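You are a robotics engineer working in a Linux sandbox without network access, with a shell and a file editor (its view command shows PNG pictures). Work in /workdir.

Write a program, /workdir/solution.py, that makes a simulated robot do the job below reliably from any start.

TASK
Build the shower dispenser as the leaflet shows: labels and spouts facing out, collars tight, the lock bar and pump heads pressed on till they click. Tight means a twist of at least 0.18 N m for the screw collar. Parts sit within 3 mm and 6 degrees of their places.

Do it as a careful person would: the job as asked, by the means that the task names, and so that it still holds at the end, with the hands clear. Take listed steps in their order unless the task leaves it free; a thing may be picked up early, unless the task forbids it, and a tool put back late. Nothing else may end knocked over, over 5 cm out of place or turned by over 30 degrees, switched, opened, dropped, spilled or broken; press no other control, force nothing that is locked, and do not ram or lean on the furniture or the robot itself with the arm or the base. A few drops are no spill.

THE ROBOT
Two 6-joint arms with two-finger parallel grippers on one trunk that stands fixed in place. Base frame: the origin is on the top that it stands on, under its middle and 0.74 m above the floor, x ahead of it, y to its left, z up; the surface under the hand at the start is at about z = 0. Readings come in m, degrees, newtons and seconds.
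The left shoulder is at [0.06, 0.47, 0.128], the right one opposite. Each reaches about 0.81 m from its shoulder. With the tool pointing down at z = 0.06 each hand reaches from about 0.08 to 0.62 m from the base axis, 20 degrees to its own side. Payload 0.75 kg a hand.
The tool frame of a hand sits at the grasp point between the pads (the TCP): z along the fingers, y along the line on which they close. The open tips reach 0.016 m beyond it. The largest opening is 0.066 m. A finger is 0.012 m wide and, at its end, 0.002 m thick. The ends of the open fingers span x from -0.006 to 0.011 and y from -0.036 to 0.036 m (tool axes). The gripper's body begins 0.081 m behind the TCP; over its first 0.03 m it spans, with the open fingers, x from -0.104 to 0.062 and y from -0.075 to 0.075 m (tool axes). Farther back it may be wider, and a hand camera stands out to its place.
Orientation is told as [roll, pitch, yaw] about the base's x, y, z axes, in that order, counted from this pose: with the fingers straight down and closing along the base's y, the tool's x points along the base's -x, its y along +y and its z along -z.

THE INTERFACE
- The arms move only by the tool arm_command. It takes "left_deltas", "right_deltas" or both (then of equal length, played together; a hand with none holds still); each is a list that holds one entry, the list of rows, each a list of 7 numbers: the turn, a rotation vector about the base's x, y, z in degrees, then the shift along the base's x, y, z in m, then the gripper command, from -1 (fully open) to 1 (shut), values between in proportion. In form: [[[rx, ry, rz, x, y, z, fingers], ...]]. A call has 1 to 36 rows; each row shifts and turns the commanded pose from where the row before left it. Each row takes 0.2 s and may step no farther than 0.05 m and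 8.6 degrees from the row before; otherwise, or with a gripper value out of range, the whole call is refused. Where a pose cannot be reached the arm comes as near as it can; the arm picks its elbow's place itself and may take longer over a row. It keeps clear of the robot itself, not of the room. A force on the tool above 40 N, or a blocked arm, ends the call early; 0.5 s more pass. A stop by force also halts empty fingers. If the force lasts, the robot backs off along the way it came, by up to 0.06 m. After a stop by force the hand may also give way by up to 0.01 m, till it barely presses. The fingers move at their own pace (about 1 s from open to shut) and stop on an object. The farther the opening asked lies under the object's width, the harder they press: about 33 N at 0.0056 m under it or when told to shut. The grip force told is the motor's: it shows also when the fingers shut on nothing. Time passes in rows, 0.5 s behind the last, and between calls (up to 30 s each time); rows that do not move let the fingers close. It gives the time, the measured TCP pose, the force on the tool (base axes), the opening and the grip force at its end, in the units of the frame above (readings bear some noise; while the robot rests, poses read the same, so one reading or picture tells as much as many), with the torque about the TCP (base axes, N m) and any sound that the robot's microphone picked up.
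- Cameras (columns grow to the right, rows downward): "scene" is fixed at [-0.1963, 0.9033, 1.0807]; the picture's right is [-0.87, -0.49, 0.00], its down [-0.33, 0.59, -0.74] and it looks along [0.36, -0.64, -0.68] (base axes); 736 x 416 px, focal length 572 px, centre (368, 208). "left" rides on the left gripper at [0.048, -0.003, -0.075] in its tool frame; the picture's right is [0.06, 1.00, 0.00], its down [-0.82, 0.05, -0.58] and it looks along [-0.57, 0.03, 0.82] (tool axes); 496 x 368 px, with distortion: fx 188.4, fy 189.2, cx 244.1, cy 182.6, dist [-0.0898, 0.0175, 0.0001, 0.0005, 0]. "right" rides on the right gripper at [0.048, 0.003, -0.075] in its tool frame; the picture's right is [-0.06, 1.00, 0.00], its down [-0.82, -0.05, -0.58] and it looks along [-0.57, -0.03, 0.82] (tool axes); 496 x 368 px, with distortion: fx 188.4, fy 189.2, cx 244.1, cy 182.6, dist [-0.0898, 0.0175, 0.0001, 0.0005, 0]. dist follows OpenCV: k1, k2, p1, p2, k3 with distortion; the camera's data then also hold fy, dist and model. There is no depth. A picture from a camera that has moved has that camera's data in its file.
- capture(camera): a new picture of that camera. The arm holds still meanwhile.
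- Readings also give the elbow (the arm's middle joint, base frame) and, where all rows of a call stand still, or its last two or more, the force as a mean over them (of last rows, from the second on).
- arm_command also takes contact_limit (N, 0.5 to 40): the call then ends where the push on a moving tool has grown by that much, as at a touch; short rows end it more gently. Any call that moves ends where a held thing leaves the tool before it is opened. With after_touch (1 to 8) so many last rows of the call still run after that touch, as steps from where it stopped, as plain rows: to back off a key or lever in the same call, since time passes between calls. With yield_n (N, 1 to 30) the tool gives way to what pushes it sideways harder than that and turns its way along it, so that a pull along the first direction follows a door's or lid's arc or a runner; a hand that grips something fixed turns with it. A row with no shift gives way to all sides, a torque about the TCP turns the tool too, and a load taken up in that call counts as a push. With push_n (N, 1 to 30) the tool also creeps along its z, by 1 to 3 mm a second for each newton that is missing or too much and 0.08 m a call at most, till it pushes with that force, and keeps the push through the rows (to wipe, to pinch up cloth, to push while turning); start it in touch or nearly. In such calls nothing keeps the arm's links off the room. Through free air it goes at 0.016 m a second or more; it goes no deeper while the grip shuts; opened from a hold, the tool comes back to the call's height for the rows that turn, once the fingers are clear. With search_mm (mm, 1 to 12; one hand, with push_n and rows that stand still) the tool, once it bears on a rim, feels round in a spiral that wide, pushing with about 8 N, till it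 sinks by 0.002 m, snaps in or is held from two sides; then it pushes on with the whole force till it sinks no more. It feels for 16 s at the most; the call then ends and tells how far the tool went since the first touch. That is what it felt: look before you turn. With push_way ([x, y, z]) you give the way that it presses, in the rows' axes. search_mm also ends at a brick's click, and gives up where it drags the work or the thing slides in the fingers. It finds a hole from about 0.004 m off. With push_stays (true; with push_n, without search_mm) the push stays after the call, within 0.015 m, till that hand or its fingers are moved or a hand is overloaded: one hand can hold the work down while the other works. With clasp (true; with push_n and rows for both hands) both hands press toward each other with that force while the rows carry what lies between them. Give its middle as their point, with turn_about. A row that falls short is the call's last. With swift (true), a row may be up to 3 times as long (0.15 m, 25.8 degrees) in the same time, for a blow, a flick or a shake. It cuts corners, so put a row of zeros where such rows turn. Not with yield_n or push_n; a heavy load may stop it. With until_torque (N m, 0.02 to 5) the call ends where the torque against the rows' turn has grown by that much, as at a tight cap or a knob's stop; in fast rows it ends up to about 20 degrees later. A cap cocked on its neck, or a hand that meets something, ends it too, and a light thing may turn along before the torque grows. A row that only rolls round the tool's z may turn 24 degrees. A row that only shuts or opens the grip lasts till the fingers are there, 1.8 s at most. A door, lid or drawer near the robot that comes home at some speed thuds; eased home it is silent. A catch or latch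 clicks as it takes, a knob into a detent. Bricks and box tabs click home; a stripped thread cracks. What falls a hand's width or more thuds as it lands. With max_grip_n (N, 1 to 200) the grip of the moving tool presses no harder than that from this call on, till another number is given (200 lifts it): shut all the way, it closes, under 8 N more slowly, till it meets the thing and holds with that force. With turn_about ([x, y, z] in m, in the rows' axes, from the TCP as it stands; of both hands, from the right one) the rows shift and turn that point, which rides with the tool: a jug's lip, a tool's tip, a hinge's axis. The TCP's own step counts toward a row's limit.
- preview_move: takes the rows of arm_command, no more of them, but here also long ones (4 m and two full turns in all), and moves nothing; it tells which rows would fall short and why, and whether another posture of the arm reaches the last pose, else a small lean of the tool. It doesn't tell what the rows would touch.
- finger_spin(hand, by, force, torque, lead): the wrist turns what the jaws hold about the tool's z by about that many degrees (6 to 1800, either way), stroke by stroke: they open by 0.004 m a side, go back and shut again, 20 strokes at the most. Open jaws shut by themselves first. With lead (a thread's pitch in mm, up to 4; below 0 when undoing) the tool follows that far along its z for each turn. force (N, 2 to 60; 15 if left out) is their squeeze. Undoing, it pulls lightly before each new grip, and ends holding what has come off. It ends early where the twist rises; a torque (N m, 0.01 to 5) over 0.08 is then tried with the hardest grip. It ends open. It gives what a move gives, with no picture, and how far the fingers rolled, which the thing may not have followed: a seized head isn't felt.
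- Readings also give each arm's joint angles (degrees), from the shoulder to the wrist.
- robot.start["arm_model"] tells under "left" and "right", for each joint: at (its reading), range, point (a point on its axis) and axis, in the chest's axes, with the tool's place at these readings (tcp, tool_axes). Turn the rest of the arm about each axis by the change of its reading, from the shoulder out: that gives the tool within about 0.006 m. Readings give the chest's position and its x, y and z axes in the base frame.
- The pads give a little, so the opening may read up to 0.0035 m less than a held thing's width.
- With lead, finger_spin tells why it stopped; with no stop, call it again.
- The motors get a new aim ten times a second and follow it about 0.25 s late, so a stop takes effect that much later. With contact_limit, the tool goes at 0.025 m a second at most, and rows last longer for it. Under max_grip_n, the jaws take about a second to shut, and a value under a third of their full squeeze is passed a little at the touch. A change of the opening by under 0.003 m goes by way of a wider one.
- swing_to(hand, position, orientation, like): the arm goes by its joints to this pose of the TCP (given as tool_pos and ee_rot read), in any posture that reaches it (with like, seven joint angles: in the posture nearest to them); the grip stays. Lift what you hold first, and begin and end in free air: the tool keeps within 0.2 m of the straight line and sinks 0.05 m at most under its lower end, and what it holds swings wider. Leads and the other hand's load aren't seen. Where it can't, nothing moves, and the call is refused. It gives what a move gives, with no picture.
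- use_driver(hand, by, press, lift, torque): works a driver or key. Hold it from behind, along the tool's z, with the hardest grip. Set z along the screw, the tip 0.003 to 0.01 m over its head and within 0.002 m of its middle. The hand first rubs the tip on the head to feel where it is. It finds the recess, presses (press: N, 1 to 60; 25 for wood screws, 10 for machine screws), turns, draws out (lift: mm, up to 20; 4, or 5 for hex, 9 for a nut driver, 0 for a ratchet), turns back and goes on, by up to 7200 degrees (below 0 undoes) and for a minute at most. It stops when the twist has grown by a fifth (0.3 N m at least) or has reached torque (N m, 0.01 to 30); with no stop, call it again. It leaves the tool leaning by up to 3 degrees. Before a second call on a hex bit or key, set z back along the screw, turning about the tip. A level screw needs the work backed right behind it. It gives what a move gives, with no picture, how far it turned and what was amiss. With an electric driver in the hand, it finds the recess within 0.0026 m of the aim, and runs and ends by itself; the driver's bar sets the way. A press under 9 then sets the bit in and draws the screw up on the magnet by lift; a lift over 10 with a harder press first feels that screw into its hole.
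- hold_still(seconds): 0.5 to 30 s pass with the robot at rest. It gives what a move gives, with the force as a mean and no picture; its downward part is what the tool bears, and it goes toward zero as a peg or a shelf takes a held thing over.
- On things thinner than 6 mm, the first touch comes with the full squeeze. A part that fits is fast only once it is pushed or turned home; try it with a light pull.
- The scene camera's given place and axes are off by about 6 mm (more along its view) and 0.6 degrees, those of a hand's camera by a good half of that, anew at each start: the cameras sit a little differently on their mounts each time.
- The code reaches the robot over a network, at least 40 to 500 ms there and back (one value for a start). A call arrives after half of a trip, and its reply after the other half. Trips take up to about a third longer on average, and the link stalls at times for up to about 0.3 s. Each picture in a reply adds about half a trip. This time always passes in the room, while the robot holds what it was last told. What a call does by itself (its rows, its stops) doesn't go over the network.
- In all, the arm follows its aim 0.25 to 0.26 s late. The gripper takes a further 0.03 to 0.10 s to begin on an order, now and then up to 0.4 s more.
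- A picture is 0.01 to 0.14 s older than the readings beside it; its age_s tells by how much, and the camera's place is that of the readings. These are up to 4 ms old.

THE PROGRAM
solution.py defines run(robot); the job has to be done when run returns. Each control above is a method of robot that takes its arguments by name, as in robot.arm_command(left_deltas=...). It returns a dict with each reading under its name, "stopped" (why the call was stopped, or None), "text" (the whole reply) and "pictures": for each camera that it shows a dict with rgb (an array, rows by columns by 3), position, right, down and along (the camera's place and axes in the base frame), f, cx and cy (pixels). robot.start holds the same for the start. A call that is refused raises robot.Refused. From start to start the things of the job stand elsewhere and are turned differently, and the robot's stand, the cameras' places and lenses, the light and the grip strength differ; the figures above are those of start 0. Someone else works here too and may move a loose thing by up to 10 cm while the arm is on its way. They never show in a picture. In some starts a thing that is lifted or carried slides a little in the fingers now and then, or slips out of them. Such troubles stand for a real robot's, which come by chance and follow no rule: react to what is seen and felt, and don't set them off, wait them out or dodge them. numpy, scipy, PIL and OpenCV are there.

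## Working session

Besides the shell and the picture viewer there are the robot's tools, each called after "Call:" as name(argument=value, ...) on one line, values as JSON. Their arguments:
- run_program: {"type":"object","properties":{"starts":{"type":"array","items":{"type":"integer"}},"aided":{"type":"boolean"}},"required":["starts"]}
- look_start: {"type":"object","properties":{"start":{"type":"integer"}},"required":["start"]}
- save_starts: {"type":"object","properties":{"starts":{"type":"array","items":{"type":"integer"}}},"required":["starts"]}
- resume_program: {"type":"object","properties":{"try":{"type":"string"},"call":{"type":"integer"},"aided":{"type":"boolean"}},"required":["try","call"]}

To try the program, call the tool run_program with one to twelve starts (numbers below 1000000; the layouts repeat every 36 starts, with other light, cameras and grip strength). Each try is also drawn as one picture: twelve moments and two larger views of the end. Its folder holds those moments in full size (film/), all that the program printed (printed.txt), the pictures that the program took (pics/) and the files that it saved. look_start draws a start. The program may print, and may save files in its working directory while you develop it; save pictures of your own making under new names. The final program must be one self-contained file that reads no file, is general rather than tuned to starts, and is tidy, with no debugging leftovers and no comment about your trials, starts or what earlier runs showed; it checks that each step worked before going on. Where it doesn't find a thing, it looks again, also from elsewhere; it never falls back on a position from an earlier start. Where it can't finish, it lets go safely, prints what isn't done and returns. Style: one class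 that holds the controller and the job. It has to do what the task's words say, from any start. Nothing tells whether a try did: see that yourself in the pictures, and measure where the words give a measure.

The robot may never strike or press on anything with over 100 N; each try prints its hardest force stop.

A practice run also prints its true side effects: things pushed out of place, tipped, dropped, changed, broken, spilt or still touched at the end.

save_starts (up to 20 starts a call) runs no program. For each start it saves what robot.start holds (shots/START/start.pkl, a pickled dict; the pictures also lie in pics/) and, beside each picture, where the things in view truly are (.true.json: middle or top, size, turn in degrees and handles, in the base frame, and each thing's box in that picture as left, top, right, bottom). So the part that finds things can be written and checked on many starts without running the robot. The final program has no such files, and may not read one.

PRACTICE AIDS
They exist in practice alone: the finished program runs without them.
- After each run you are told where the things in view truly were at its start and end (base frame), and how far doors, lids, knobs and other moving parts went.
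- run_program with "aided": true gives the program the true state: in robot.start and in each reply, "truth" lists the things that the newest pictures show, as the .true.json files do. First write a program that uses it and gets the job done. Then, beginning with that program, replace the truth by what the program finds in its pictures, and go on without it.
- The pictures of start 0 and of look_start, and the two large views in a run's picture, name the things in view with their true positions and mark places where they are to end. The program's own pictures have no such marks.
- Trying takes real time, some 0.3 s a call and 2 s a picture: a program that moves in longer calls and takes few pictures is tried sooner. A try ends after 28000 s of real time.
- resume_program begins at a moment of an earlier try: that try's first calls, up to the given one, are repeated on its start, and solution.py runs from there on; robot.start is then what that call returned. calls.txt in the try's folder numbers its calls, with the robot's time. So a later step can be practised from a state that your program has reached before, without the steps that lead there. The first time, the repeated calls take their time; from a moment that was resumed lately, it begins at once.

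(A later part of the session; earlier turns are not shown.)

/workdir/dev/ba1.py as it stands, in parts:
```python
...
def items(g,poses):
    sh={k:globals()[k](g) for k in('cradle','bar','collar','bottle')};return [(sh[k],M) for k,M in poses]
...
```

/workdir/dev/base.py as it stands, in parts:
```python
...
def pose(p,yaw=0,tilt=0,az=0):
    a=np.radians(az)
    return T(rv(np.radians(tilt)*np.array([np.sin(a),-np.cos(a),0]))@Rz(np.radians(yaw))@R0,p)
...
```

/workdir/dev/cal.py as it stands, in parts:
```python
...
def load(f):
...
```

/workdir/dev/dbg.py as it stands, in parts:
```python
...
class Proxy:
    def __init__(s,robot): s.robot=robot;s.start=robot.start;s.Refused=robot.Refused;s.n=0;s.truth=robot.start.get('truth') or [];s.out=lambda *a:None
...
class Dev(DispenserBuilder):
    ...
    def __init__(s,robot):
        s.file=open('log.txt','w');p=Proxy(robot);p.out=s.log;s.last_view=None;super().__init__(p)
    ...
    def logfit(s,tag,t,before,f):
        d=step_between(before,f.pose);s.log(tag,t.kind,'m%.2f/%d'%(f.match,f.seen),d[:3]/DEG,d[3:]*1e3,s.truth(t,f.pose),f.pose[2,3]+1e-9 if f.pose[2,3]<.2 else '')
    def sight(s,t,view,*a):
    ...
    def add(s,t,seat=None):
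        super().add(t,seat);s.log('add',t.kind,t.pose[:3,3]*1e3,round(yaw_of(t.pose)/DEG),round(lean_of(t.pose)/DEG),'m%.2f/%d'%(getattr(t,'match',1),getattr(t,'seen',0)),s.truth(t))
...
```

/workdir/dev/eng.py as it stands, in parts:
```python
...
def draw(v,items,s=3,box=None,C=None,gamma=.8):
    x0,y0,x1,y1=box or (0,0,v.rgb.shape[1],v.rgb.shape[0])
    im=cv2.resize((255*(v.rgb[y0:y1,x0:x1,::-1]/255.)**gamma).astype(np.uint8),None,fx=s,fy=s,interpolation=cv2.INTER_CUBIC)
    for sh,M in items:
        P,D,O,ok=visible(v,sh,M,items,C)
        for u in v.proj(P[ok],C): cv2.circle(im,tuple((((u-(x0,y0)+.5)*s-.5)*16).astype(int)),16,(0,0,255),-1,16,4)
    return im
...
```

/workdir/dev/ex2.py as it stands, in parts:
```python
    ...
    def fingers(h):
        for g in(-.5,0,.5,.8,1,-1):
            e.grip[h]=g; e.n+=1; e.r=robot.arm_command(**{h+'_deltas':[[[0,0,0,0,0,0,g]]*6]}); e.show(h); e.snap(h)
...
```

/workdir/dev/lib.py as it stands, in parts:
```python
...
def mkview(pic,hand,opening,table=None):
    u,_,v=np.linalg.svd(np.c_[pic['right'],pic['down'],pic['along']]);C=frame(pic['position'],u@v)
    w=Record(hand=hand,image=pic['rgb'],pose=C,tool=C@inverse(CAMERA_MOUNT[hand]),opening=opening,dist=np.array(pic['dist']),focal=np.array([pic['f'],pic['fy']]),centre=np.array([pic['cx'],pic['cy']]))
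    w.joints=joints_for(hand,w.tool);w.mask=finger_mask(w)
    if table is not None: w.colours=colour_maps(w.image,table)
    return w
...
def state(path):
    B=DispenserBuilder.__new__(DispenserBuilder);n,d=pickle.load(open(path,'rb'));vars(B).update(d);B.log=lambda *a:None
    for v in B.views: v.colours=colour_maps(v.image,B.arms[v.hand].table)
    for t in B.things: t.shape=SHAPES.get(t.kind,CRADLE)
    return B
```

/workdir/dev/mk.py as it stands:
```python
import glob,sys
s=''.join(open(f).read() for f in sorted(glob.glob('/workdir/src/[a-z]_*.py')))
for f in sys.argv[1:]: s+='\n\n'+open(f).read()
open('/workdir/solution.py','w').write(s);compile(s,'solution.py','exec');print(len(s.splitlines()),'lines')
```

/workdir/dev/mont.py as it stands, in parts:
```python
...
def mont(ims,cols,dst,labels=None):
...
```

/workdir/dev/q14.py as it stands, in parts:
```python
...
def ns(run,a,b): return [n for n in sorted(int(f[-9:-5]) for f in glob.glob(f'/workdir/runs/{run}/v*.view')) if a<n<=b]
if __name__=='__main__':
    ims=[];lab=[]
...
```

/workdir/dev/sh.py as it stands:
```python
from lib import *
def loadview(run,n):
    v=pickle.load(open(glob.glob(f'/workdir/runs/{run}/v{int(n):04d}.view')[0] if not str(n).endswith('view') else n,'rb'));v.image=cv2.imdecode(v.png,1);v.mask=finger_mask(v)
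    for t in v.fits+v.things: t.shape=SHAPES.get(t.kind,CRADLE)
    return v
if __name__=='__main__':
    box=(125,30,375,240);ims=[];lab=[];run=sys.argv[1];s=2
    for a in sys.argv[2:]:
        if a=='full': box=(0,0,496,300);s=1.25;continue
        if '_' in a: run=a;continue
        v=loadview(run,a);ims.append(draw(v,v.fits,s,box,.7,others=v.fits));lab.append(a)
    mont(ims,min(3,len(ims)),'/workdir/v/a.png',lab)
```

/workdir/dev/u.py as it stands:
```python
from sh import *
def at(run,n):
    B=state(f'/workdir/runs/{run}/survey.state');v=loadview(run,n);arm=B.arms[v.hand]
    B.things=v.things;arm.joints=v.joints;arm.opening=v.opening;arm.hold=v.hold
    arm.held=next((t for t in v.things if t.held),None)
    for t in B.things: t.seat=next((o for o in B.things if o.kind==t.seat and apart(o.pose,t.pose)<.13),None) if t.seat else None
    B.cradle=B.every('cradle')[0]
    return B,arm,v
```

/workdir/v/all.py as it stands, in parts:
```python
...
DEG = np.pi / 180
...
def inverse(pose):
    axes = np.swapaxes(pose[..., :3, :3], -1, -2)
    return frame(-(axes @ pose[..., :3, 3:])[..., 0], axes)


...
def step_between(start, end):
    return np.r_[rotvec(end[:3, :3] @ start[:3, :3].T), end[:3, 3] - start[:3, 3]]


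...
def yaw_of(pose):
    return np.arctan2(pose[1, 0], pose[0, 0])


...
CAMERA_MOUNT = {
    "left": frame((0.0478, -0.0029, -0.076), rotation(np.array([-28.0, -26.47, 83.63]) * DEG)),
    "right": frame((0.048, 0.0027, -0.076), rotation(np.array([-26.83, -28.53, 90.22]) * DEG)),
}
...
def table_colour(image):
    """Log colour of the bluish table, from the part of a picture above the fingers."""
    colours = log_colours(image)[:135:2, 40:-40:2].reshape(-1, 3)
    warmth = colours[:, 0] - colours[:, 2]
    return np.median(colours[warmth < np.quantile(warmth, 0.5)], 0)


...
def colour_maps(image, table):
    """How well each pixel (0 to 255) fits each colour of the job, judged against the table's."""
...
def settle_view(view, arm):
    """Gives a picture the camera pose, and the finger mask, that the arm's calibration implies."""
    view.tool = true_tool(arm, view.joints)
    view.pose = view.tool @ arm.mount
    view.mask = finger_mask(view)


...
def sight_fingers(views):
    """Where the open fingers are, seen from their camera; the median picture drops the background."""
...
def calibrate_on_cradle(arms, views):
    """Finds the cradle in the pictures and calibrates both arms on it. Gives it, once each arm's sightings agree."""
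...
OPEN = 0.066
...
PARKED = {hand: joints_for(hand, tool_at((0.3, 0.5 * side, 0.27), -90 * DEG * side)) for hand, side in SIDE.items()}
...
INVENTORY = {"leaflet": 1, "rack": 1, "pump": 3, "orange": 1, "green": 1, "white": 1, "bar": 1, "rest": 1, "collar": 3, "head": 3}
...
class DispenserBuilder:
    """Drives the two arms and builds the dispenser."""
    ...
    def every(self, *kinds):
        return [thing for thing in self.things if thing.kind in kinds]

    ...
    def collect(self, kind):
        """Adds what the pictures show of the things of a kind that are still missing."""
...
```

```bash
cd /workdir/runs; for s in 4 10 17 22 1; do echo == $s; sed -n '/TOPPLED/,$p' 035_start$s/log.txt | grep -E 'add|MOVE|lower' | cut -c1-150 | head -6; done;  echo == 27; sed -n '/TOPPLED/,$p' 035_start27/log.txt | grep -vE 'lower|shut|reach_for' | cut -c1-150
```

```text
== 4
80 add orange [293.1 182.7  25. ] -58 90 m1.00/0 T [0.261, 0.118, 0.025] y130 t90 z0.0
80 MOVE orange left 13.5 l90 y360 z85.0 l90 y360 z85.0 RELAY [434.9 370.3   0. ] t 156
88 lower (1.1 10.3) (1.0 -0.6) [0.7 0.6 1.7]
104 lower (0.3 12.7) (1.9 3.7) [-3.  -0.5  9.1]
111 MOVE orange left 1.1 l20 y270 z134.5 l20 y270 z134.5  t 208
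119 lower (1.4 10.1) (0.9 0.6) [0.6 0.2 6.5]
== 10
82 add orange [364.1  67.5  24.2] 135 90 m1.00/0 T [0.425, 0.108, 0.025] y-71 t90 z0.0
82 MOVE orange left 13.0 l90 y360 z85.0 l90 y360 z85.0 RELAY [340.5 197.3   0. ] t 197
91 lower (1.1 8.1) (0.7 -1.1) [ 1.2 -0.6  1.9]
105 lower (1.1 12.8) (0.6 3.9) [-5.8  1.5  9.3]
115 MOVE orange left 0.4 l10 y270 z134.5 l10 y270 z134.5  t 275
124 lower (2.2 8.5) (0.7 -0.4) [ 0.9 -0.7  5.5]
== 17
80 add orange [ 61.4 221.8  24.7] -164 90 m1.00/0 T [0.022, 0.164, 0.025] y-38 t90 z0.0
80 MOVE orange left 9.8 l60 y360 z70.0 l60 y360 z70.0 RELAY [197.4 232.9   0. ] t 162
88 lower (0.1 8.4) (0.9 -0.9) [-0.7 -0.3  1.6]
102 lower (1.3 13.7) (0.5 4.6) [-3.3 -2.  14. ]
111 MOVE orange left 0.4 l10 y360 z134.5 l10 y360 z134.5  t 230
118 lower (0.4 11.1) (1.2 0.6) [0.4 0.3 2.9]
== 22
79 add orange [345.2 660.6  25.4] -31 90 m1.00/0 T [0.304, 0.6, 0.025] y-33 t90 z0.0
79 MOVE orange left 9.8 l60 y360 z70.0 l60 y360 z70.0 RELAY [142.1  41.6   0. ] t 159
88 lower (0.7 11.6) (1.2 -0.3) [ 1.9 -0.1  1.2]
103 lower (0.3 14.0) (2.8 3.7) [ 0.1 -0.6  6.4]
111 MOVE orange left 0.5 l-0 y315 z134.5 l-0 y315 z134.5  t 222
119 lower (1.0 7.2) (0.2 -0.1) [ 0.8 -1.8  3.7]
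== 1
160 add green [434.2 -41.8  25.5] -22 89 m1.00/0 T [0.47, -0.103, 0.025] y123 t90 z0.0
160 MOVE green right 13.2 l90 y360 z85.0 l90 y360 z85.0 RELAY [  94.7 -194.     0. ] t 340
168 lower (1.2 10.0) (0.4 -1.3) [-3.6 -1.8  0.7]
182 lower (1.3 13.2) (0.5 2.6) [ 0.1 -5.3 10.5]
189 MOVE green right 0.4 l10 y60 z134.5 l10 y60 z134.5  t 405
196 lower (0.6 11.4) (1.0 -1.0) [-0.7 -1.6  2.3]
== 27
109 TOPPLED white
109 SETBACK toppled 220.0
112 look_at seek
114 add white [314.  409.8  24.8] -83 90 m1.00/0 T [0.245, 0.424, 0.025] y-87 t90 z0.0
114 MOVE white left 63.2 l-90 y180 z70.0 l-90 y180 z70.0 RELAY [ 111.  -126.7   24.8] t 226
125 held white m0.78/27 [ 0.1  0.3 -0.1] [ 0.1 -0.3 -0.5] T [0.244, 0.425, 0.056] y153 t90 z0.031 56.7
129 held white m0.77/26 [-0.9  0.3  0.1] [ 0.1 -0.5  1.8] T [0.116, -0.099, 0.066] y108 t90 z0.04 68.2
138 sight/confirm white m0.67/38 [ 0.1 -0.  -0.1] [ 0.4 -0.4  0.8] T [0.129, -0.062, 0.025] y-108 t90 z0.0 25.5
138 MOVE white left 8.4 l50 y360 z85.0 l50 y360 z85.0 RELAY [143.1  17.9   0. ] t 272
150 held white m0.88/26 [ 0.5 -0.2 -0. ] [ 0.1  0.8 -1.2] T [0.128, -0.062, 0.054] y-163 t90 z0.029 54.2
155 held white m0.85/26 [ 0.2 -0.   0.1] [-0.3  0.2 -0.1] T [0.169, 0.03, 0.11] y18 t1 z0.039 41.0
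164 sight/confirm white m0.65/43 [ 0.1  0.1 -2.8] [-0.9  0.3  0.5] T [0.139, 0.018, 0.071] y19 t0 z0.0 0.5
164 look_at face
167 MOVE white right 0.4 l10 y360 z134.5 l10 y360 z134.5  t 330
179 held white m0.83/52 [0.3 0.4 0.1] [-2.   0.4  0.1] T [0.139, 0.021, 0.098] y19 t1 z0.027 28.0
185 held white m0.80/52 [ 0.  -0.   0.3] [-0.1  0.   0.1] T [0.302, -0.1, 0.128] y0 t0 z0.058 58.5
185 sight/approach cradle m0.97/181 [-0.   0.   0.1] [0.3 0.  0.2]  0.2
187 held white m0.79/52 [ 0.  -0.   0.2] [-0.  0.  0.] T [0.303, -0.098, 0.126] y0 t0 z0.055 56.1
194 held white m0.78/52 [-0.5  0.7  0.1] [-1.7 -1.1  0.2] T [0.302, -0.098, 0.105] y0 t1 z0.034 34.9
197 feel white True 0 (3.4 1.7) [-2.8 -2.   1.7]
201 sight/confirm white m0.87/60 [ 0.1  0.2 -0.6] [1.2 1.1 0.4] T [0.301, -0.099, 0.079] y0 t0 z0.008 7.4
201 look_at face
203 SETBACK the white bottle's label does not face out 388.6
206 MOVE white right 0.4 l10 y360 z134.5 l10 y360 z134.5  t 392
216 held white m0.87/52 [-0.4  0.5  0.1] [-1.3 -1.   0.5] T [0.302, -0.1, 0.131] y0 t1 z0.06 60.8
218 held white m0.83/52 [0.  0.  0.1] [-0.1 -0.  -0.1] T [0.298, -0.099, 0.131] y-90 t0 z0.061 61.3
218 sight/approach cradle m0.96/177 [0.  0.  0.1] [0.2 0.2 0.1]  0.1
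220 held white m0.83/52 [ 0. -0.  0.] [ 0.  0. -0.] T [0.301, -0.101, 0.126] y-90 t0 z0.055 56.3
227 held white m0.84/52 [-0.  -0.1  0.2] [ 0.2 -0.1  0.1] T [0.3, -0.1, 0.103] y-90 t0 z0.032 32.8
230 feel white True 0 (0.7 1.7) [-0.6  0.3  1.7]
234 sight/confirm white m0.91/60 [0.1 0.2 0. ] [1.5 0.4 0.7] T [0.301, -0.1, 0.079] y-90 t0 z0.008 7.7
234 saved end t 435 cpu 55 MB 358
```

```bash
cd /workdir; for r in 027 028 029 030 031 032 033; do echo $r $(ls -d runs/${r}_* | sed 's/.*start//'); done; python3 dev/mk.py; python3 - <<'E'
import ast,re,collections
s=open('/workdir/solution.py').read();t=ast.parse(s)
names=collections.Counter(re.findall(r'[A-Za-z_]\w*',s))
for n in ast.walk(t):
    if isinstance(n,(ast.FunctionDef,ast.ClassDef)):
        if names[n.name]<2: print('unused def',n.name)
        if isinstance(n,ast.FunctionDef):
            loads={x.id for x in ast.walk(n) if isinstance(x,ast.Name) and isinstance(x.ctx,ast.Load)}
            st={x.id for x in ast.walk(n) if isinstance(x,ast.Name) and isinstance(x.ctx,ast.Store)}|{a.arg for a in n.args.args}
            u=st-loads-{'_','self'}
            if u: print('unused local',n.name,u)
for n in t.body:
    if isinstance(n,ast.Assign):
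        for x in ast.walk(n):
            if isinstance(x,ast.Name) and isinstance(x.ctx,ast.Store) and names[x.id]<2: print('unused',x.id)
L=s.splitlines();print(max(map(len,L)),sum(len(l)>140 for l in L),sum(len(l)>120 for l in L));print('\n'.join(L[:32]))
E
grep -n "#" solution.py | cut -c1-160; python3 dev/mk.py dev/dbg.py; df -h /workdir | tail -1
```

```text
027 10 12 14 15 16 17 18 7
028 10 12 15 18 19 20 23 29
029 23
030 20 21 23 24 25 26 27 28
031 21 23 30 31 32 33 34 35
032 21 23 30 31 32 33 34 35
033 31 32 33 43 46 51 59 65
1934 lines
unused def run
unused def __init__
146 7 75
"""Builds the shower dispenser: bottles, dip-tube pumps, collars, lock bar and pump heads.

Lengths are in metres and angles in radians. Poses are 4x4 matrices in the base frame.
"""
from functools import partial
from types import SimpleNamespace as Record

import cv2
import numpy as np
from scipy.sparse.csgraph import dijkstra
from scipy.spatial.distance import cdist
from scipy.spatial.transform import Rotation

DEG = np.pi / 180
UP = np.array([0.0, 0.0, 1.0])
SIDE = {"left": 1, "right": -1}


# ---------------------------------------------------------------- geometry

def unit(v):
    v = np.asarray(v, float)
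    return v / np.maximum(np.linalg.norm(v, axis=-1, keepdims=True), 1e-12)


def turn(axis, angle):
    """Rotation matrices about the x, y or z axis (0, 1, 2)."""
    angle = np.asarray(angle, float)
    i, j = (axis + 1) % 3, (axis + 2) % 3
    out = np.zeros(angle.shape + (3, 3))
    out[..., axis, axis] = 1
    out[..., i, i] = out[..., j, j] = np.cos(angle)
19:# ---------------------------------------------------------------- geometry
102:# -------------------------------------------------------------- kinematics
180:# ------------------------------------------------------------------ shapes
181:# An edge sample is: point, direction, outward normal, radius of the rod that it is the
182:# silhouette of, and contrast (1: lighter inside, -1: darker inside, 0: either).
183:# A solid is: centre, half sizes, and 1 for a cylinder about z or 0 for a box.
409:# ------------------------------------------------------------------ solids
447:# ---------------------------------------------------------------- pictures
655:# ------------------------------------------------------------- calibration
656:# The readings come from the motors, so each joint is off by a small angle; the arm's foot and
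657:# its camera sit a little off too. All this is found from pictures of the fingers and the cradle.
779:# ----------------------------------------------------------------- finding
791:# While less than a share of a held thing's edges fits, try it swung, twisted and sunk by so much.
795:# Weights for the log colours that put a label about 1 above its bottle's bare side.
930:# ---------------------------------------------------------------- planning
931:# The arm and what it holds are modelled as balls: centre and radius.
945:# The robot keeps its hands off its arms' feet by a margin of its own.
1004:# Ever wider searches for a path: the number of corners, the room kept, the longest straight way,
1005:# the share by which the arm may draw in, and how far the tool may lean out.
1139:# ------------------------------------------------------ controller and job
1169:    # -- readings
1200:    # -- motion
1361:    # -- seeing
1541:    # -- choosing moves
1612:    # -- handling
1769:    # -- the job
2022 lines
/dev/vda        252G  8.5G   73G  11% /
```

```bash
cd /workdir; cp -r src dev/src_036; python3 dev/mk.py
```

```text
1934 lines
```

Call:
run_program(starts=[72,73,74,75,76,77,78,80])

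```text
start 72: the program ran to its end; ended at 1487 s after 850 calls; force stops 0; side effects: none; picture: runs/036_start72/film.png
truly, at the start (base frame, m): orange dispenser bottle middle [0.429, 0.224, 0.071], turned -115.0 degrees; dip tube pump middle [0.345, -0.08, 0.094], turned -90.0 degrees; white dispenser bottle middle [0.392, 0.439, 0.071], turned -28.0 degrees; dip tube pump middle [0.345, -0.14, 0.094], turned -90.0 degrees; green dispenser bottle middle [0.112, 0.225, 0.071], turned 33.0 degrees; dip tube pump middle [0.345, -0.2, 0.094], turned -90.0 degrees; screw collar middle [0.284, -0.206, 0.009], turned -160.0 degrees; pump head middle [0.001, -0.16, 0.011], turned -35.0 degrees; screw collar middle [0.402, 0.085, 0.009], turned -13.0 degrees; pump head middle [0.425, -0.091, 0.011], turned 150.0 degrees; screw collar middle [0.126, 0.13, 0.009], turned 116.0 degrees; pump head middle [0.059, 0.1, 0.011], turned -74.0 degrees; lock bar middle [0.295, 0.334, 0.012], turned -12.0 degrees; leaflet middle [0.595, 0.179, 0.133], turned -87.0 degrees
truly, at the end (base frame, m): orange dispenser bottle middle [0.25, 0.218, 0.079], turned -93.0 degrees; white dispenser bottle middle [0.25, 0.15, 0.079], turned -93.0 degrees; dip tube pump middle [0.25, 0.15, 0.106], turned -94.0 degrees; green dispenser bottle middle [0.25, 0.082, 0.079], turned -92.0 degrees; dip tube pump middle [0.25, 0.081, 0.106], turned -56.0 degrees; screw collar middle [0.25, 0.082, 0.146], turned -107.0 degrees; pump head middle [0.238, 0.082, 0.187], turned -92.0 degrees; screw collar middle [0.25, 0.15, 0.146], turned -41.0 degrees; pump head middle [0.238, 0.15, 0.187], turned -90.0 degrees; screw collar middle [0.25, 0.218, 0.146], turned 129.0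 degrees; pump head middle [0.237, 0.217, 0.186], turned -89.0 degrees; lock bar middle [0.25, 0.15, 0.137], turned -90.0 degrees
The dispenser is built.

start 73: the program ran to its end; ended at 1202 s after 740 calls; force stops 0; side effects: none; picture: runs/036_start73/film.png
truly, at the start (base frame, m): orange dispenser bottle middle [0.404, 0.105, 0.071], turned -105.0 degrees; dip tube pump middle [0.395, -0.33, 0.094], turned -90.0 degrees; white dispenser bottle middle [0.363, 0.39, 0.071], turned -141.0 degrees; dip tube pump middle [0.395, -0.39, 0.094], turned -90.0 degrees; green dispenser bottle middle [0.452, -0.107, 0.071], turned -31.0 degrees; dip tube pump middle [0.395, -0.45, 0.094], turned -90.0 degrees; screw collar middle [0.184, -0.038, 0.009], turned 48.0 degrees; pump head middle [0.312, -0.427, 0.011], turned 112.0 degrees; screw collar middle [0.252, -0.502, 0.009], turned -121.0 degrees; pump head middle [0.19, -0.223, 0.011], turned 171.0 degrees; screw collar middle [0.371, -0.146, 0.009], turned 125.0 degrees; pump head middle [0.424, -0.191, 0.011], turned 180.0 degrees; lock bar middle [0.264, 0.357, 0.014], turned 97.0 degrees; leaflet middle [0.629, -0.147, 0.133], turned -89.0 degrees
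truly, at the end (base frame, m): orange dispenser bottle middle [0.3, -0.032, 0.079], turned -92.0 degrees; dip tube pump middle [0.3, -0.032, 0.106], turned -46.0 degrees; white dispenser bottle middle [0.3, -0.1, 0.079], turned -92.0 degrees; dip tube pump middle [0.301, -0.1, 0.106], turned -48.0 degrees; green dispenser bottle middle [0.3, -0.168, 0.079], turned -92.0 degrees; dip tube pump middle [0.3, -0.168, 0.106], turned -48.0 degrees; screw collar middle [0.3, -0.032, 0.146], turned 28.0 degrees; pump head middle [0.287, -0.168, 0.186], turned -92.0 degrees; screw collar middle [0.3, -0.168, 0.146], turned -64.0 degrees; pump head middle [0.288, -0.1, 0.186], turned -90.0 degrees; screw collar middle [0.3, -0.1, 0.146], turned 46.0 degrees; pump head middle [0.288, -0.032, 0.186], turned -88.0 degrees; lock bar middle [0.3, -0.1, 0.137], turned -90.0 degrees
The dispenser is built.

start 74: the program ran to its end; ended at 1412 s after 852 calls; force stops 0; side effects: none; picture: runs/036_start74/film.png
truly, at the start (base frame, m): orange dispenser bottle middle [0.438, 0.153, 0.071], turned 66.0 degrees; dip tube pump middle [0.345, -0.28, 0.094], turned -90.0 degrees; white dispenser bottle middle [0.362, 0.42, 0.071], turned -131.0 degrees; dip tube pump middle [0.345, -0.34, 0.094], turned -90.0 degrees; green dispenser bottle middle [0.103, -0.027, 0.071], turned -64.0 degrees; dip tube pump middle [0.345, -0.4, 0.094], turned -90.0 degrees; screw collar middle [0.202, -0.438, 0.009], turned 107.0 degrees; pump head middle [0.431, -0.084, 0.011], turned -15.0 degrees; screw collar middle [0.414, -0.171, 0.009], turned 11.0 degrees; pump head middle [0.396, -0.002, 0.011], turned -162.0 degrees; screw collar middle [0.43, -0.49,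 0.009], turned -26.0 degrees; pump head middle [0.363, -0.07, 0.011], turned 74.0 degrees; lock bar middle [0.124, 0.241, 0.011], turned -29.0 degrees; leaflet middle [0.6, -0.088, 0.133], turned -93.0 degrees
truly, at the end (base frame, m): orange dispenser bottle middle [0.25, 0.018, 0.079], turned -92.0 degrees; dip tube pump middle [0.249, 0.017, 0.106], turned -48.0 degrees; white dispenser bottle middle [0.25, -0.05, 0.079], turned -93.0 degrees; dip tube pump middle [0.25, -0.05, 0.106], turned -62.0 degrees; green dispenser bottle middle [0.25, -0.118, 0.079], turned -93.0 degrees; dip tube pump middle [0.251, -0.118, 0.106], turned -49.0 degrees; screw collar middle [0.25, -0.05, 0.146], turned -70.0 degrees; pump head middle [0.238, -0.118, 0.187], turned -88.0 degrees; screw collar middle [0.25, 0.018, 0.146], turned 26.0 degrees; pump head middle [0.237, 0.018, 0.186], turned -92.0 degrees; screw collar middle [0.25, -0.118, 0.146], turned 14.0 degrees; pump head middle [0.238, -0.05, 0.186], turned -90.0 degrees; lock bar middle [0.25, -0.05, 0.137], turned 90.0 degrees
Setback: the fingers came off the collar
The dispenser is built.

start 75: the program ran to its end; ended at 1332 s after 794 calls; force stops 0; side effects: none; picture: runs/036_start75/film.png
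truly, at the start (base frame, m): orange dispenser bottle middle [0.322, 0.157, 0.071], turned 119.0 degrees; dip tube pump middle [0.345, -0.18, 0.094], turned -90.0 degrees; white dispenser bottle middle [0.343, 0.443, 0.071], turned 60.0 degrees; dip tube pump middle [0.345, -0.24, 0.094], turned -90.0 degrees; green dispenser bottle middle [0.282, 0.306, 0.071], turned -179.0 degrees; dip tube pump middle [0.345, -0.3, 0.094], turned -90.0 degrees; screw collar middle [0.371, 0.049, 0.009], turned -33.0 degrees; pump head middle [0.206, -0.383, 0.011], turned -86.0 degrees; screw collar middle [0.086, 0.01, 0.009], turned -86.0 degrees; pump head middle [0.448, -0.205, 0.011], turned -127.0 degrees; screw collar middle [0.356, -0.054, 0.009], turned 127.0 degrees; pump head middle [0.123, -0.101, 0.011], turned 22.0 degrees; lock bar middle [0.057, 0.231, 0.003], turned 170.0 degrees; leaflet middle [0.601, 0.013, 0.133], turned -88.0 degrees
truly, at the end (base frame, m): orange dispenser bottle middle [0.25, 0.118, 0.079], turned -93.0 degrees; dip tube pump middle [0.25, 0.118, 0.106], turned -55.0 degrees; white dispenser bottle middle [0.25, 0.05, 0.079], turned -93.0 degrees; dip tube pump middle [0.25, 0.05, 0.106], turned -73.0 degrees; green dispenser bottle middle [0.25, -0.018, 0.079], turned -93.0 degrees; dip tube pump middle [0.25, -0.018, 0.106], turned -50.0 degrees; screw collar middle [0.25, 0.118, 0.146], turned -48.0 degrees; pump head middle [0.238, -0.018, 0.186], turned -88.0 degrees; screw collar middle [0.25, 0.05, 0.146], turned 92.0 degrees; pump head middle [0.237, 0.05, 0.186], turned -90.0 degrees; screw collar middle [0.25, -0.018, 0.146], turned 130.0 degrees; pump head middle [0.238, 0.118, 0.186], turned -90.0 degrees; lock bar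 middle [0.25, 0.05, 0.137], turned 90.0 degrees
The dispenser is built.

start 76: the program ran to its end; ended at 1297 s after 744 calls; force stops 0; side effects: none; picture: runs/036_start76/film.png
truly, at the start (base frame, m): orange dispenser bottle middle [0.259, 0.149, 0.071], turned -122.0 degrees; dip tube pump middle [0.345, -0.38, 0.094], turned -90.0 degrees; white dispenser bottle middle [0.151, -0.007, 0.071], turned -25.0 degrees; dip tube pump middle [0.345, -0.44, 0.094], turned -90.0 degrees; green dispenser bottle middle [0.368, -0.047, 0.071], turned 66.0 degrees; dip tube pump middle [0.345, -0.5, 0.094], turned -90.0 degrees; screw collar middle [0.353, -0.32, 0.009], turned -155.0 degrees; pump head middle [0.386, -0.131, 0.011], turned -98.0 degrees; screw collar middle [0.424, -0.293, 0.009], turned -101.0 degrees; pump head middle [0.124, -0.125, 0.011], turned -178.0 degrees; screw collar middle [0.197, -0.625, 0.009], turned -88.0 degrees; pump head middle [0.351, -0.201, 0.011], turned -120.0 degrees; lock bar middle [0.189, 0.288, 0.014], turned -9.0 degrees; leaflet middle [0.576, -0.19, 0.133], turned -88.0 degrees
truly, at the end (base frame, m): orange dispenser bottle middle [0.25, -0.082, 0.079], turned -92.0 degrees; dip tube pump middle [0.25, -0.081, 0.106], turned -47.0 degrees; white dispenser bottle middle [0.25, -0.15, 0.079], turned -93.0 degrees; dip tube pump middle [0.25, -0.15, 0.106], turned -49.0 degrees; green dispenser bottle middle [0.25, -0.217, 0.079], turned -92.0 degrees; dip tube pump middle [0.25, -0.218, 0.106], turned -31.0 degrees; screw collar middle [0.25, -0.15, 0.146], turned 102.0 degrees; pump head middle [0.237, -0.081, 0.186], turned -92.0 degrees; screw collar middle [0.25, -0.081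, 0.146], turned -94.0 degrees; pump head middle [0.238, -0.15, 0.187], turned -90.0 degrees; screw collar middle [0.25, -0.217, 0.146], turned -2.0 degrees; pump head middle [0.237, -0.218, 0.186], turned -89.0 degrees; lock bar middle [0.25, -0.15, 0.137], turned -90.0 degrees; leaflet middle [0.576, -0.19, 0.133], turned -88.0 degrees
The dispenser is built.

start 77: the program ran to its end; ended at 1561 s after 800 calls; force stops 0; side effects: none; picture: runs/036_start77/film.png
truly, at the start (base frame, m): orange dispenser bottle middle [0.102, -0.01, 0.071], turned -145.0 degrees; dip tube pump middle [0.345, -0.38, 0.094], turned -90.0 degrees; white dispenser bottle middle [0.472, 0.23, 0.071], turned -68.0 degrees; dip tube pump middle [0.345, -0.44, 0.094], turned -90.0 degrees; green dispenser bottle middle [0.332, 0.005, 0.071], turned -17.0 degrees; dip tube pump middle [0.345, -0.5, 0.094], turned -90.0 degrees; screw collar middle [0.03, -0.246, 0.009], turned 40.0 degrees; pump head middle [0.145, -0.242, 0.011], turned -153.0 degrees; screw collar middle [0.466, -0.271, 0.009], turned -64.0 degrees; pump head middle [0.273, -0.598, 0.011], turned 81.0 degrees; screw collar middle [0.193, -0.122, 0.009], turned 87.0 degrees; pump head middle [0.362, -0.261, 0.011], turned 169.0 degrees; lock bar middle [0.095, 0.269, 0.003], turned 43.0 degrees; leaflet middle [0.607, -0.079, 0.133], turned -92.0 degrees
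truly, at the end (base frame, m): orange dispenser bottle middle [0.251, -0.082, 0.079], turned -92.0 degrees; white dispenser bottle middle [0.251, -0.149, 0.079], turned -92.0 degrees; dip tube pump middle [0.25, -0.149, 0.106], turned -47.0 degrees; green dispenser bottle middle [0.25, -0.217, 0.079], turned -90.0 degrees; dip tube pump middle [0.25, -0.217, 0.106], turned -33.0 degrees; screw collar middle [0.251, -0.149, 0.146], turned -26.0 degrees; pump head middle [0.238, -0.082, 0.186], turned -90.0 degrees; screw collar middle [0.25, -0.217, 0.146], turned 37.0 degrees; pump head middle [0.273, -0.598, 0.011], turned 81.0 degrees; screw collar middle [0.251, -0.082, 0.146], turned 44.0 degrees; pump head middle [0.238, -0.149, 0.186], turned -90.0 degrees; lock bar middle [0.25, -0.15, 0.137], turned 90.0 degrees
Setback: the collar is not where it was
Setback: the collar is not where it was
Setback: the collar is not where it was
Setback: the bar is not where it was
Setback: the head is not where it was
Setback: the head is not where it was
Setback: no grasp brings the head to its place
Setback: the head is not where it was
Setback: the head is not where it was
Setback: the head is not where it was
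Setback: the head is not where it was
Setback: the head is not where it was
Not done: the green bottle's pump head

start 78: the program ran to its end; ended at 1660 s after 916 calls; force stops 0; side effects: none; picture: runs/036_start78/film.png
truly, at the start (base frame, m): orange dispenser bottle middle [0.201, 0.259, 0.071], turned -66.0 degrees; dip tube pump middle [0.395, -0.13, 0.094], turned -90.0 degrees; white dispenser bottle middle [0.375, 0.234, 0.071], turned 69.0 degrees; dip tube pump middle [0.395, -0.19, 0.094], turned -90.0 degrees; green dispenser bottle middle [0.374, 0.036, 0.071], turned -92.0 degrees; dip tube pump middle [0.395, -0.25, 0.094], turned -90.0 degrees; screw collar middle [0.17, 0.045, 0.009], turned 117.0 degrees; pump head middle [0.599, -0.203, 0.011], turned -98.0 degrees; screw collar middle [0.486, -0.002, 0.009], turned -35.0 degrees; pump head middle [0.187, -0.045, 0.011], turned 18.0 degrees; screw collar middle [0.116, -0.134, 0.009], turned 92.0 degrees; pump head middle [0.381, -0.343, 0.011], turned -4.0 degrees; lock bar middle [0.494, 0.205, 0.003], turned -76.0 degrees; leaflet middle [0.664, 0.057, 0.133], turned -90.0 degrees
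truly, at the end (base frame, m): orange dispenser bottle middle [0.3, 0.168, 0.079], turned -93.0 degrees; dip tube pump middle [0.3, 0.168, 0.106], turned -75.0 degrees; white dispenser bottle middle [0.3, 0.1, 0.079], turned -93.0 degrees; green dispenser bottle middle [0.3, 0.032, 0.079], turned -93.0 degrees; dip tube pump middle [0.3, 0.033, 0.106], turned -66.0 degrees; screw collar middle [0.3, 0.168, 0.146], turned 130.0 degrees; pump head middle [0.287, 0.1, 0.186], turned -88.0 degrees; screw collar middle [0.3, 0.1, 0.146], turned -10.0 degrees; pump head middle [0.287, 0.168, 0.187], turned -90.0 degrees; screw collar middle [0.3, 0.032, 0.146], turned 84.0 degrees; pump head middle [0.288, 0.033, 0.186], turned -90.0 degrees; lock bar middle [0.3, 0.1, 0.137], turned -90.0 degrees
Setback: the orange slipped out of the fingers
Setback: the collar is not where it was
The dispenser is built.

start 80: the program ran to its end; ended at 1283 s after 768 calls; force stops 0; side effects: none; picture: runs/036_start80/film.png
truly, at the start (base frame, m): orange dispenser bottle middle [0.108, 0.047, 0.071], turned 75.0 degrees; dip tube pump middle [0.345, -0.28, 0.094], turned -90.0 degrees; white dispenser bottle middle [0.377, 0.092, 0.071], turned -38.0 degrees; dip tube pump middle [0.345, -0.34, 0.094], turned -90.0 degrees; green dispenser bottle middle [0.112, -0.081, 0.071], turned -74.0 degrees; dip tube pump middle [0.345, -0.4, 0.094], turned -90.0 degrees; screw collar middle [0.215, -0.321, 0.009], turned -86.0 degrees; pump head middle [0.2, -0.234, 0.011], turned 87.0 degrees; screw collar middle [0.427, -0.284, 0.009], turned 61.0 degrees; pump head middle [0.362, -0.075, 0.011], turned 180.0 degrees; screw collar middle [0.293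, -0.502, 0.009], turned 175.0 degrees; pump head middle [0.365, -0.197, 0.011], turned 103.0 degrees; lock bar middle [0.149, 0.249, 0.015], turned -99.0 degrees; leaflet middle [0.605, -0.109, 0.133], turned -87.0 degrees
truly, at the end (base frame, m): orange dispenser bottle middle [0.25, 0.018, 0.079], turned -93.0 degrees; dip tube pump middle [0.25, 0.018, 0.106], turned -46.0 degrees; white dispenser bottle middle [0.251, -0.05, 0.079], turned -92.0 degrees; dip tube pump middle [0.251, -0.05, 0.106], turned -47.0 degrees; green dispenser bottle middle [0.25, -0.118, 0.079], turned -92.0 degrees; dip tube pump middle [0.25, -0.118, 0.106], turned -51.0 degrees; screw collar middle [0.251, -0.05, 0.146], turned -106.0 degrees; pump head middle [0.237, -0.119, 0.186], turned -88.0 degrees; screw collar middle [0.25, 0.018, 0.146], turned 32.0 degrees; pump head middle [0.238, 0.018, 0.186], turned -91.0 degrees; screw collar middle [0.25, -0.118, 0.146], turned -86.0 degrees; pump head middle [0.238, -0.051, 0.186], turned -88.0 degrees; lock bar middle [0.25, -0.05, 0.137], turned 90.0 degrees
The dispenser is built.
```

```bash
cd /workdir/runs/036_start77; ls; ls pics | wc -l; ls pics | head -12; ls pics/*.png | tail -45 | xargs -n1 basename | tr '\n' ' '; cat pics/$(ls pics | grep json | tail -1); head -8 calls.txt | cut -c1-250; cat ../../dev/q3.py; cat ../../src/d_cal.py; sed -n 12,60p ../../dev/lib.py
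```

```text
calls.txt
film
film.png
pics
printed.txt
solution.py
338
000_left.json
000_left.png
000_right.json
000_right.png
000_scene.json
000_scene.png
005_left.json
005_left.png
007_left.json
007_left.png
010_left.json
010_left.png
632_right.png 641_right.png 651_right.png 656_left.png 662_left.png 665_left.png 667_left.png 674_left.png 676_left.png 686_left.png 693_right.png 695_right.png 702_right.png 707_right.png 709_right.png 720_right.png 725_right.png 727_right.png 733_right.png 736_right.png 738_right.png 749_right.png 751_right.png 755_right.png 757_right.png 763_right.png 767_right.png 769_right.png 782_right.png 784_right.png 787_right.png 792_right.png 794_right.png 798_right.png 805_right.png 810_right.png 814_right.png 820_right.png 824_right.png 831_right.png 834_right.png 841_right.png 845_right.png 851_right.png 854_right.png {"position": [0.2189, -0.3814, 0.0894], "right": [-0.9259, 0.3708, 0.0727], "down": [0.1638, 0.2206, 0.9615], "along": [0.3405, 0.9022, -0.2651], "f": 188.4, "cx": 244.1, "cy": 182.6, "fy": 189.2, "dist": [-0.0898, 0.0175, 0.0001, 0.0005, 0], "model": "radial", "age_s": 0.051}1 2.1 s swing_to
2 4.6 s swing_to
3 6.0 s arm_command
4 6.3 s capture
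5 8.8 s arm_command
6 9.1 s capture
7 11.4 s arm_command
8 11.8 s capture
from q2 import *
orig=calibrate
def cal(arms,cradle,sightings):
    orig(arms,cradle,sightings);N.append('/'.join(str(sum(o.match>.8 and o.misfit<4 and o.view.hand==h for o in sightings)) for h in arms))
calibrate_on_cradle.__globals__['calibrate']=cal
for run in sys.argv[1:]:
  try:
    A=state(f'/workdir/runs/{run}/survey.state');B=fresh(run);t=time.time();N=[]
    c=calibrate_on_cradle(B.arms,B.views)
    d=[np.linalg.norm((inverse(A.cradle.pose)@a.pose)[:3,3]-(inverse(c.pose)@b.pose)[:3,3])*1e3 for a,b in zip(A.views,B.views)]
    print(run,N,'%.1f %.1f %.2f'%(*c.pose[:2,3]*1e3,yaw_of(c.pose)/DEG),'old %.1f %.1f'%tuple(A.cradle.pose[:2,3]*1e3),'dmax %.1f'%max(d),'%.0fs'%(time.time()-t),flush=True)
  except Exception as e: print(run,'ERR',repr(e)[:80])


# ------------------------------------------------------------- calibration
# The readings come from the motors, so each joint is off by a small angle; the arm's foot and
# its camera sit a little off too. All this is found from pictures of the fingers and the cradle.

ERROR_SPREAD = np.r_[np.array([1.2, 1.0, 1.2, 3.0, 2.0, 2.0]) * DEG, [0.4 * DEG] * 3, [0.005] * 3,
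                     0.3 * DEG, 0.3 * DEG, 0.01 * DEG, 0.003, 0.003, 0.001]
CRADLE, CRADLE_AREA = cradle_shape(), (0.12, 0.42, -0.3, 0.3)
SHARP_MATCH = 0.8


def set_errors(arm, errors):
    """errors: six joint offsets, then a step of the camera, then a step of the arm's foot."""
    shoulder = frame(SHOULDER[arm.hand])
    arm.offsets = errors[:6]
    arm.mount = CAMERA_MOUNT[arm.hand] @ nudged(np.eye(4), errors[6:12])
    arm.foot = nudged(shoulder, errors[12:]) @ inverse(shoulder)


def true_tool(arm, joints):
    """Where the tool truly is when the motors read these joint angles."""
    return arm.foot @ tool_pose(arm.hand, joints + arm.offsets)


def motor_joints(arm, pose):
    """What the motors read when the tool truly is at this pose."""
    return joints_for(arm.hand, inverse(arm.foot) @ pose) - arm.offsets


def settle_view(view, arm):
    """Gives a picture the camera pose, and the finger mask, that the arm's calibration implies."""
    view.tool = true_tool(arm, view.joints)
    view.pose = view.tool @ arm.mount
    view.mask = finger_mask(view)


def sighting(view, fit, wobble):
    """A fitted pose as seen from the camera, weighted for a camera pose that wobbles a little."""
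    lever = np.eye(6)
    lever[3:, :3] = np.cross(np.eye(3), fit.pose[:3, 3] - view.pose[:3, 3]).T
    spread = fit.spread + lever @ np.diag(np.repeat(wobble, 3) ** 2) @ lever.T
    back = np.kron(np.eye(2), fit.pose[:3, :3])
    return Record(view=view, seen=inverse(view.pose) @ fit.pose, match=fit.match, worth=fit.seen * fit.match ** 4,
                  weight=np.linalg.inv(np.linalg.cholesky(back.T @ spread @ back)))


def sight_fingers(views):
    """Where the open fingers are, seen from their camera; the median picture drops the background."""
    view = Record(**{**vars(views[0]), "image": np.median([one.image for one in views], 0)})
    fingers = finger_shape(np.mean([one.opening for one in views]))
    across = np.linspace(-0.009, 0.009, 19)
    poses = shifted(view.tool, lattice(across, across, 2 * across) @ view.pose[:3, :3].T)
    light = log_colours(view.image).mean(2)
    inside, outside = (read_map(light, project(view, carry(poses, fingers.edges[:, :3] + k * fingers.edges[:, 6:9])))
                       for k in (-0.001, 0.001))
    best = poses[np.minimum(outside - inside, 0.5).mean(1).argmax()]
    fit = fit_pose(Record(shape=fingers, pose=best), [view], [0.5 * DEG] * 3 + [0.01] * 3, masked=False)
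    return sighting(view, fit, (0.05 * DEG, 0.0002)) if fit.match > 0.7 else None


def sight_cradle(view, guesses):
    """Where the cradle is, seen from a picture's camera: the best fit near some guesses, trusted as far as it matches."""
    def refit(pose, reaches):
        return fit_pose(Record(shape=CRADLE, pose=pose), [view], [3 * DEG] * 3 + [0.012] * 3, reaches=reaches)

    fits = [refit(pose, reaches) for pose in guesses for reaches in ((4, 3, 2, 1.5, 1.5), (9, 7, 5, 4, 3, 2, 2, 1.5))]
    fit = max((fit for fit in fits if fit.seen > 80), key=lambda fit: fit.match, default=None)
    if fit is None or fit.match < 0.55:
        return None
    fit.pose = fit.pose @ upright((0, 0, 0), np.pi * (fit.pose[0, 0] < 0))
    fit.spread *= 1 + 200 * ramp(fit.match, SHARP_MATCH, 0.6) ** 2
    return sighting(view, fit, (0.07 * DEG, 0.0003))


def calibrate(arms, cradle, sightings):
    """Sets the arms' errors and the cradle's pose so as to explain the sightings best."""
    groups = [(arm, [one for one in sightings if one.view.hand == arm.hand]) for arm in arms.values()]
    ordered = [one for arm, own in groups for one in [arm.fingers] + own]
    weights = np.array([one.weight for one in ordered])

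    def misfits(values):
        cradle.pose = upright((*values[:2], 0), values[2])
        errors = []
        for (arm, own), part in zip(groups, values[3:].reshape(2, -1)):
            set_errors(arm, part)
            errors.append(arm.mount @ arm.fingers.seen[None])
            if own:
                tools = true_tool(arm, np.array([one.view.joints for one in own]))
                errors.append(inverse(cradle.pose) @ tools @ arm.mount @ np.array([one.seen for one in own]))
        errors = np.concatenate(errors)
        return (weights @ np.c_[rotvec(errors[:, :3, :3]), errors[:, :3, 3]][..., None])[..., 0]

    spread = np.r_[10, 10, 10, ERROR_SPREAD, ERROR_SPREAD]
    values = np.r_[cradle.pose[:2, 3], yaw_of(cradle.pose), np.zeros(2 * len(ERROR_SPREAD))]
    for scale in (1e3, 30, 10, 5, 4, 4):
        misfit = misfits(values)
        trust = np.repeat(1 / (1 + (misfit ** 2).sum(1) / scale ** 2), 6)
        slope = np.array([(misfits(values + 1e-6 * one) - misfit).ravel() / 1e-6 for one in np.eye(len(values))])
        values -= np.linalg.solve(slope * trust @ slope.T + np.diag(spread ** -2.0),
                                  slope * trust @ misfit.ravel() + values / spread ** 2)
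    for one, misfit in zip(ordered, misfits(values)):
        one.misfit = np.linalg.norm(misfit)


def calibrate_on_cradle(arms, views):
    """Finds the cradle in the pictures and calibrates both arms on it. Gives it, once each arm's sightings agree."""
    sightings = [sight_cradle(view, [one.pose for one in search(CRADLE, [view], [view.mask], CRADLE_AREA, 3) if one.score > 0.3])
                 for view in views]
    best = max(filter(None, sightings), key=lambda one: one.worth, default=None)
    if best is None:
        return None
    cradle = Record(kind="cradle", shape=CRADLE, pose=best.view.pose @ best.seen)
    for attempt in range(5):
        sightings = [one for one in sightings if one and apart(one.view.pose @ one.seen, cradle.pose) < 0.05]
        calibrate(arms, cradle, sightings)
        for view in views:
            settle_view(view, arms[view.hand])
        sharp = [one for one in sightings if one.match > SHARP_MATCH and one.misfit < 4]
        if attempt and all(sum(one.view.hand == hand for one in sharp) >= 7 - attempt for hand in arms):
            return cradle
        guesses = shifted(cradle.pose, lattice(*[[0, -0.008, 0.008] if attempt else [0]] * 2, [0]))
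        sightings = [next((one for one in sharp if one.view is view), None) or sight_cradle(view, guesses) for view in views]
    return None
    return w
def draw(v,things,s=2,box=None,gamma=.8,mask=False,others=None):
    x0,y0,x1,y1=box or (0,0,496,368)
    im=(255*(v.image[...,::-1]/255.)**gamma)
    if mask: im[v.mask>0]=im[v.mask>0]*.7+(0,60,0)
    im=cv2.resize(im[y0:y1,x0:x1].astype(np.uint8),None,fx=s,fy=s,interpolation=cv2.INTER_CUBIC)
    S=gather(things if others is None else others)
    for t in things:
        P=edge_points(t.shape.edges,t.pose,v.pose[:3,3])[0];P=P[~hidden_by(S,v.pose[:3,3],P)]
        for u in project(v,P):
            if abs(u).max()<2000: cv2.circle(im,tuple((((u-(x0,y0)+.5)*s-.5)*16).astype(int)),14,(0,0,255),-1,16,4)
    return im
def state(path):
    B=DispenserBuilder.__new__(DispenserBuilder);n,d=pickle.load(open(path,'rb'));vars(B).update(d);B.log=lambda *a:None
    for v in B.views: v.colours=colour_maps(v.image,B.arms[v.hand].table)
    for t in B.things: t.shape=SHAPES.get(t.kind,CRADLE)
    return B
```

```bash
cd /workdir/dev; cat > rp.py <<'E'
"offline survey from a clean run's pictures"
from u import *
def pics(run): return [f for f in sorted(glob.glob(f'/workdir/runs/{run}/pics/*.png'),key=lambda f:int(os.path.basename(f).split('_')[0])) if '000_' not in f and 'scene' not in f]
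def pv(B,f,opening=.066):
    hand=f[:-4].split('_')[-1];p=json.load(open(f[:-3]+'json'));p['rgb']=cv2.imread(f)[...,::-1].copy();arm=B.arms[hand]
    v=mkview(p,hand,opening,arm.table);settle_view(v,arm);v.n=int(os.path.basename(f).split('_')[0]);return v
def replay(run,collect=True):
    B=DispenserBuilder.__new__(DispenserBuilder);B.note=lambda r:None;B.__init__(Record(start=None));del B.note
    F=pics(run)[:28]
    for arm in B.arms.values():
        views=[pv(B,f) for f in F if arm.hand in f];arm.joints=PARKED[arm.hand];arm.opening=OPEN
        arm.table=np.median([table_colour(v.image) for v in views],0);arm.fingers=sight_fingers(views[:7]) or sight_fingers(views)
        arm.mount,arm.lens=inverse(arm.fingers.seen),views[0]
        for v in views: v.colours=colour_maps(v.image,arm.table);settle_view(v,arm)
        B.views+=views
    B.cradle=calibrate_on_cradle(B.arms,B.views);B.add(B.cradle)
    for k in INVENTORY if collect else (): B.collect(k)
    return B
if __name__=='__main__':
    run=sys.argv[1];B=replay(run);d={k:v for k,v in vars(B).items() if k!='robot'};pickle.dump((0,d),open(f'/workdir/v/{run}.state','wb'))
    for a in B.arms.values(): print(a.hand,a.offsets/DEG,step_between(CAMERA_MOUNT[a.hand],a.mount)*np.repeat([1/DEG,1e3],3))
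    for t in B.things: print(t.kind,t.pose[:3,3]*1e3,round(yaw_of(t.pose)/DEG),'m%.2f/%d'%(getattr(t,'match',1),getattr(t,'seen',0)))
E
python3 rp.py 036_start77; cat > q18.py <<'E'
from rp import *
run='036_start77';B=state(f'/workdir/v/{run}.state')
V=[pv(B,f) for f in pics(run) if int(os.path.basename(f)[:3])>=int(sys.argv[1])][:20]
mont([draw(v,B.every('head','rack'),.75,None,.8) for v in V],4,'/workdir/v/a.png',[str(v.n) for v in V])
E
python3 q18.py 749
```

```text
left [ 0.5  -0.13  0.03 -1.58 -0.89  0.63] [-0.06 -0.19 -0.16  2.02  3.01 -0.41]
right [-0.26 -0.21  0.01  1.   -1.26 -2.99] [ 0.02 -0.28 -0.22  1.13 -1.69 -0.45]
cradle [ 254.29 -149.79    0.  ] 0 m1.00/0
leaflet [611.53 -77.87   0.34] -2 m0.95/219
rack [ 349.86 -439.59   -0.39] 0 m0.82/112
pump [ 349.58 -499.9   135.51] 0 m0.83/82
pump [ 349.69 -439.88  135.69] 0 m0.76/92
pump [ 349.59 -379.61  135.92] 0 m0.86/252
orange [106.66  -9.96   0.43] 35 m0.82/540
green [336.05   5.16   0.4 ] -17 m0.72/527
white [475.74 230.32   0.6 ] 23 m0.84/404
bar [ 99.3  268.95  -0.41] -47 m0.95/787
rest [194.3  272.38  -0.41] -180 m0.86/359
collar [ 470.95 -270.37   -0.3 ] 0 m0.98/341
collar [  34.59 -246.33    0.08] 0 m0.98/318
collar [ 197.55 -121.88   -0.02] 0 m0.91/494
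head [ 364.2  -272.68   -0.12] -101 m0.84/377
head [ 155.78 -253.41    0.09] -62 m0.86/493
```

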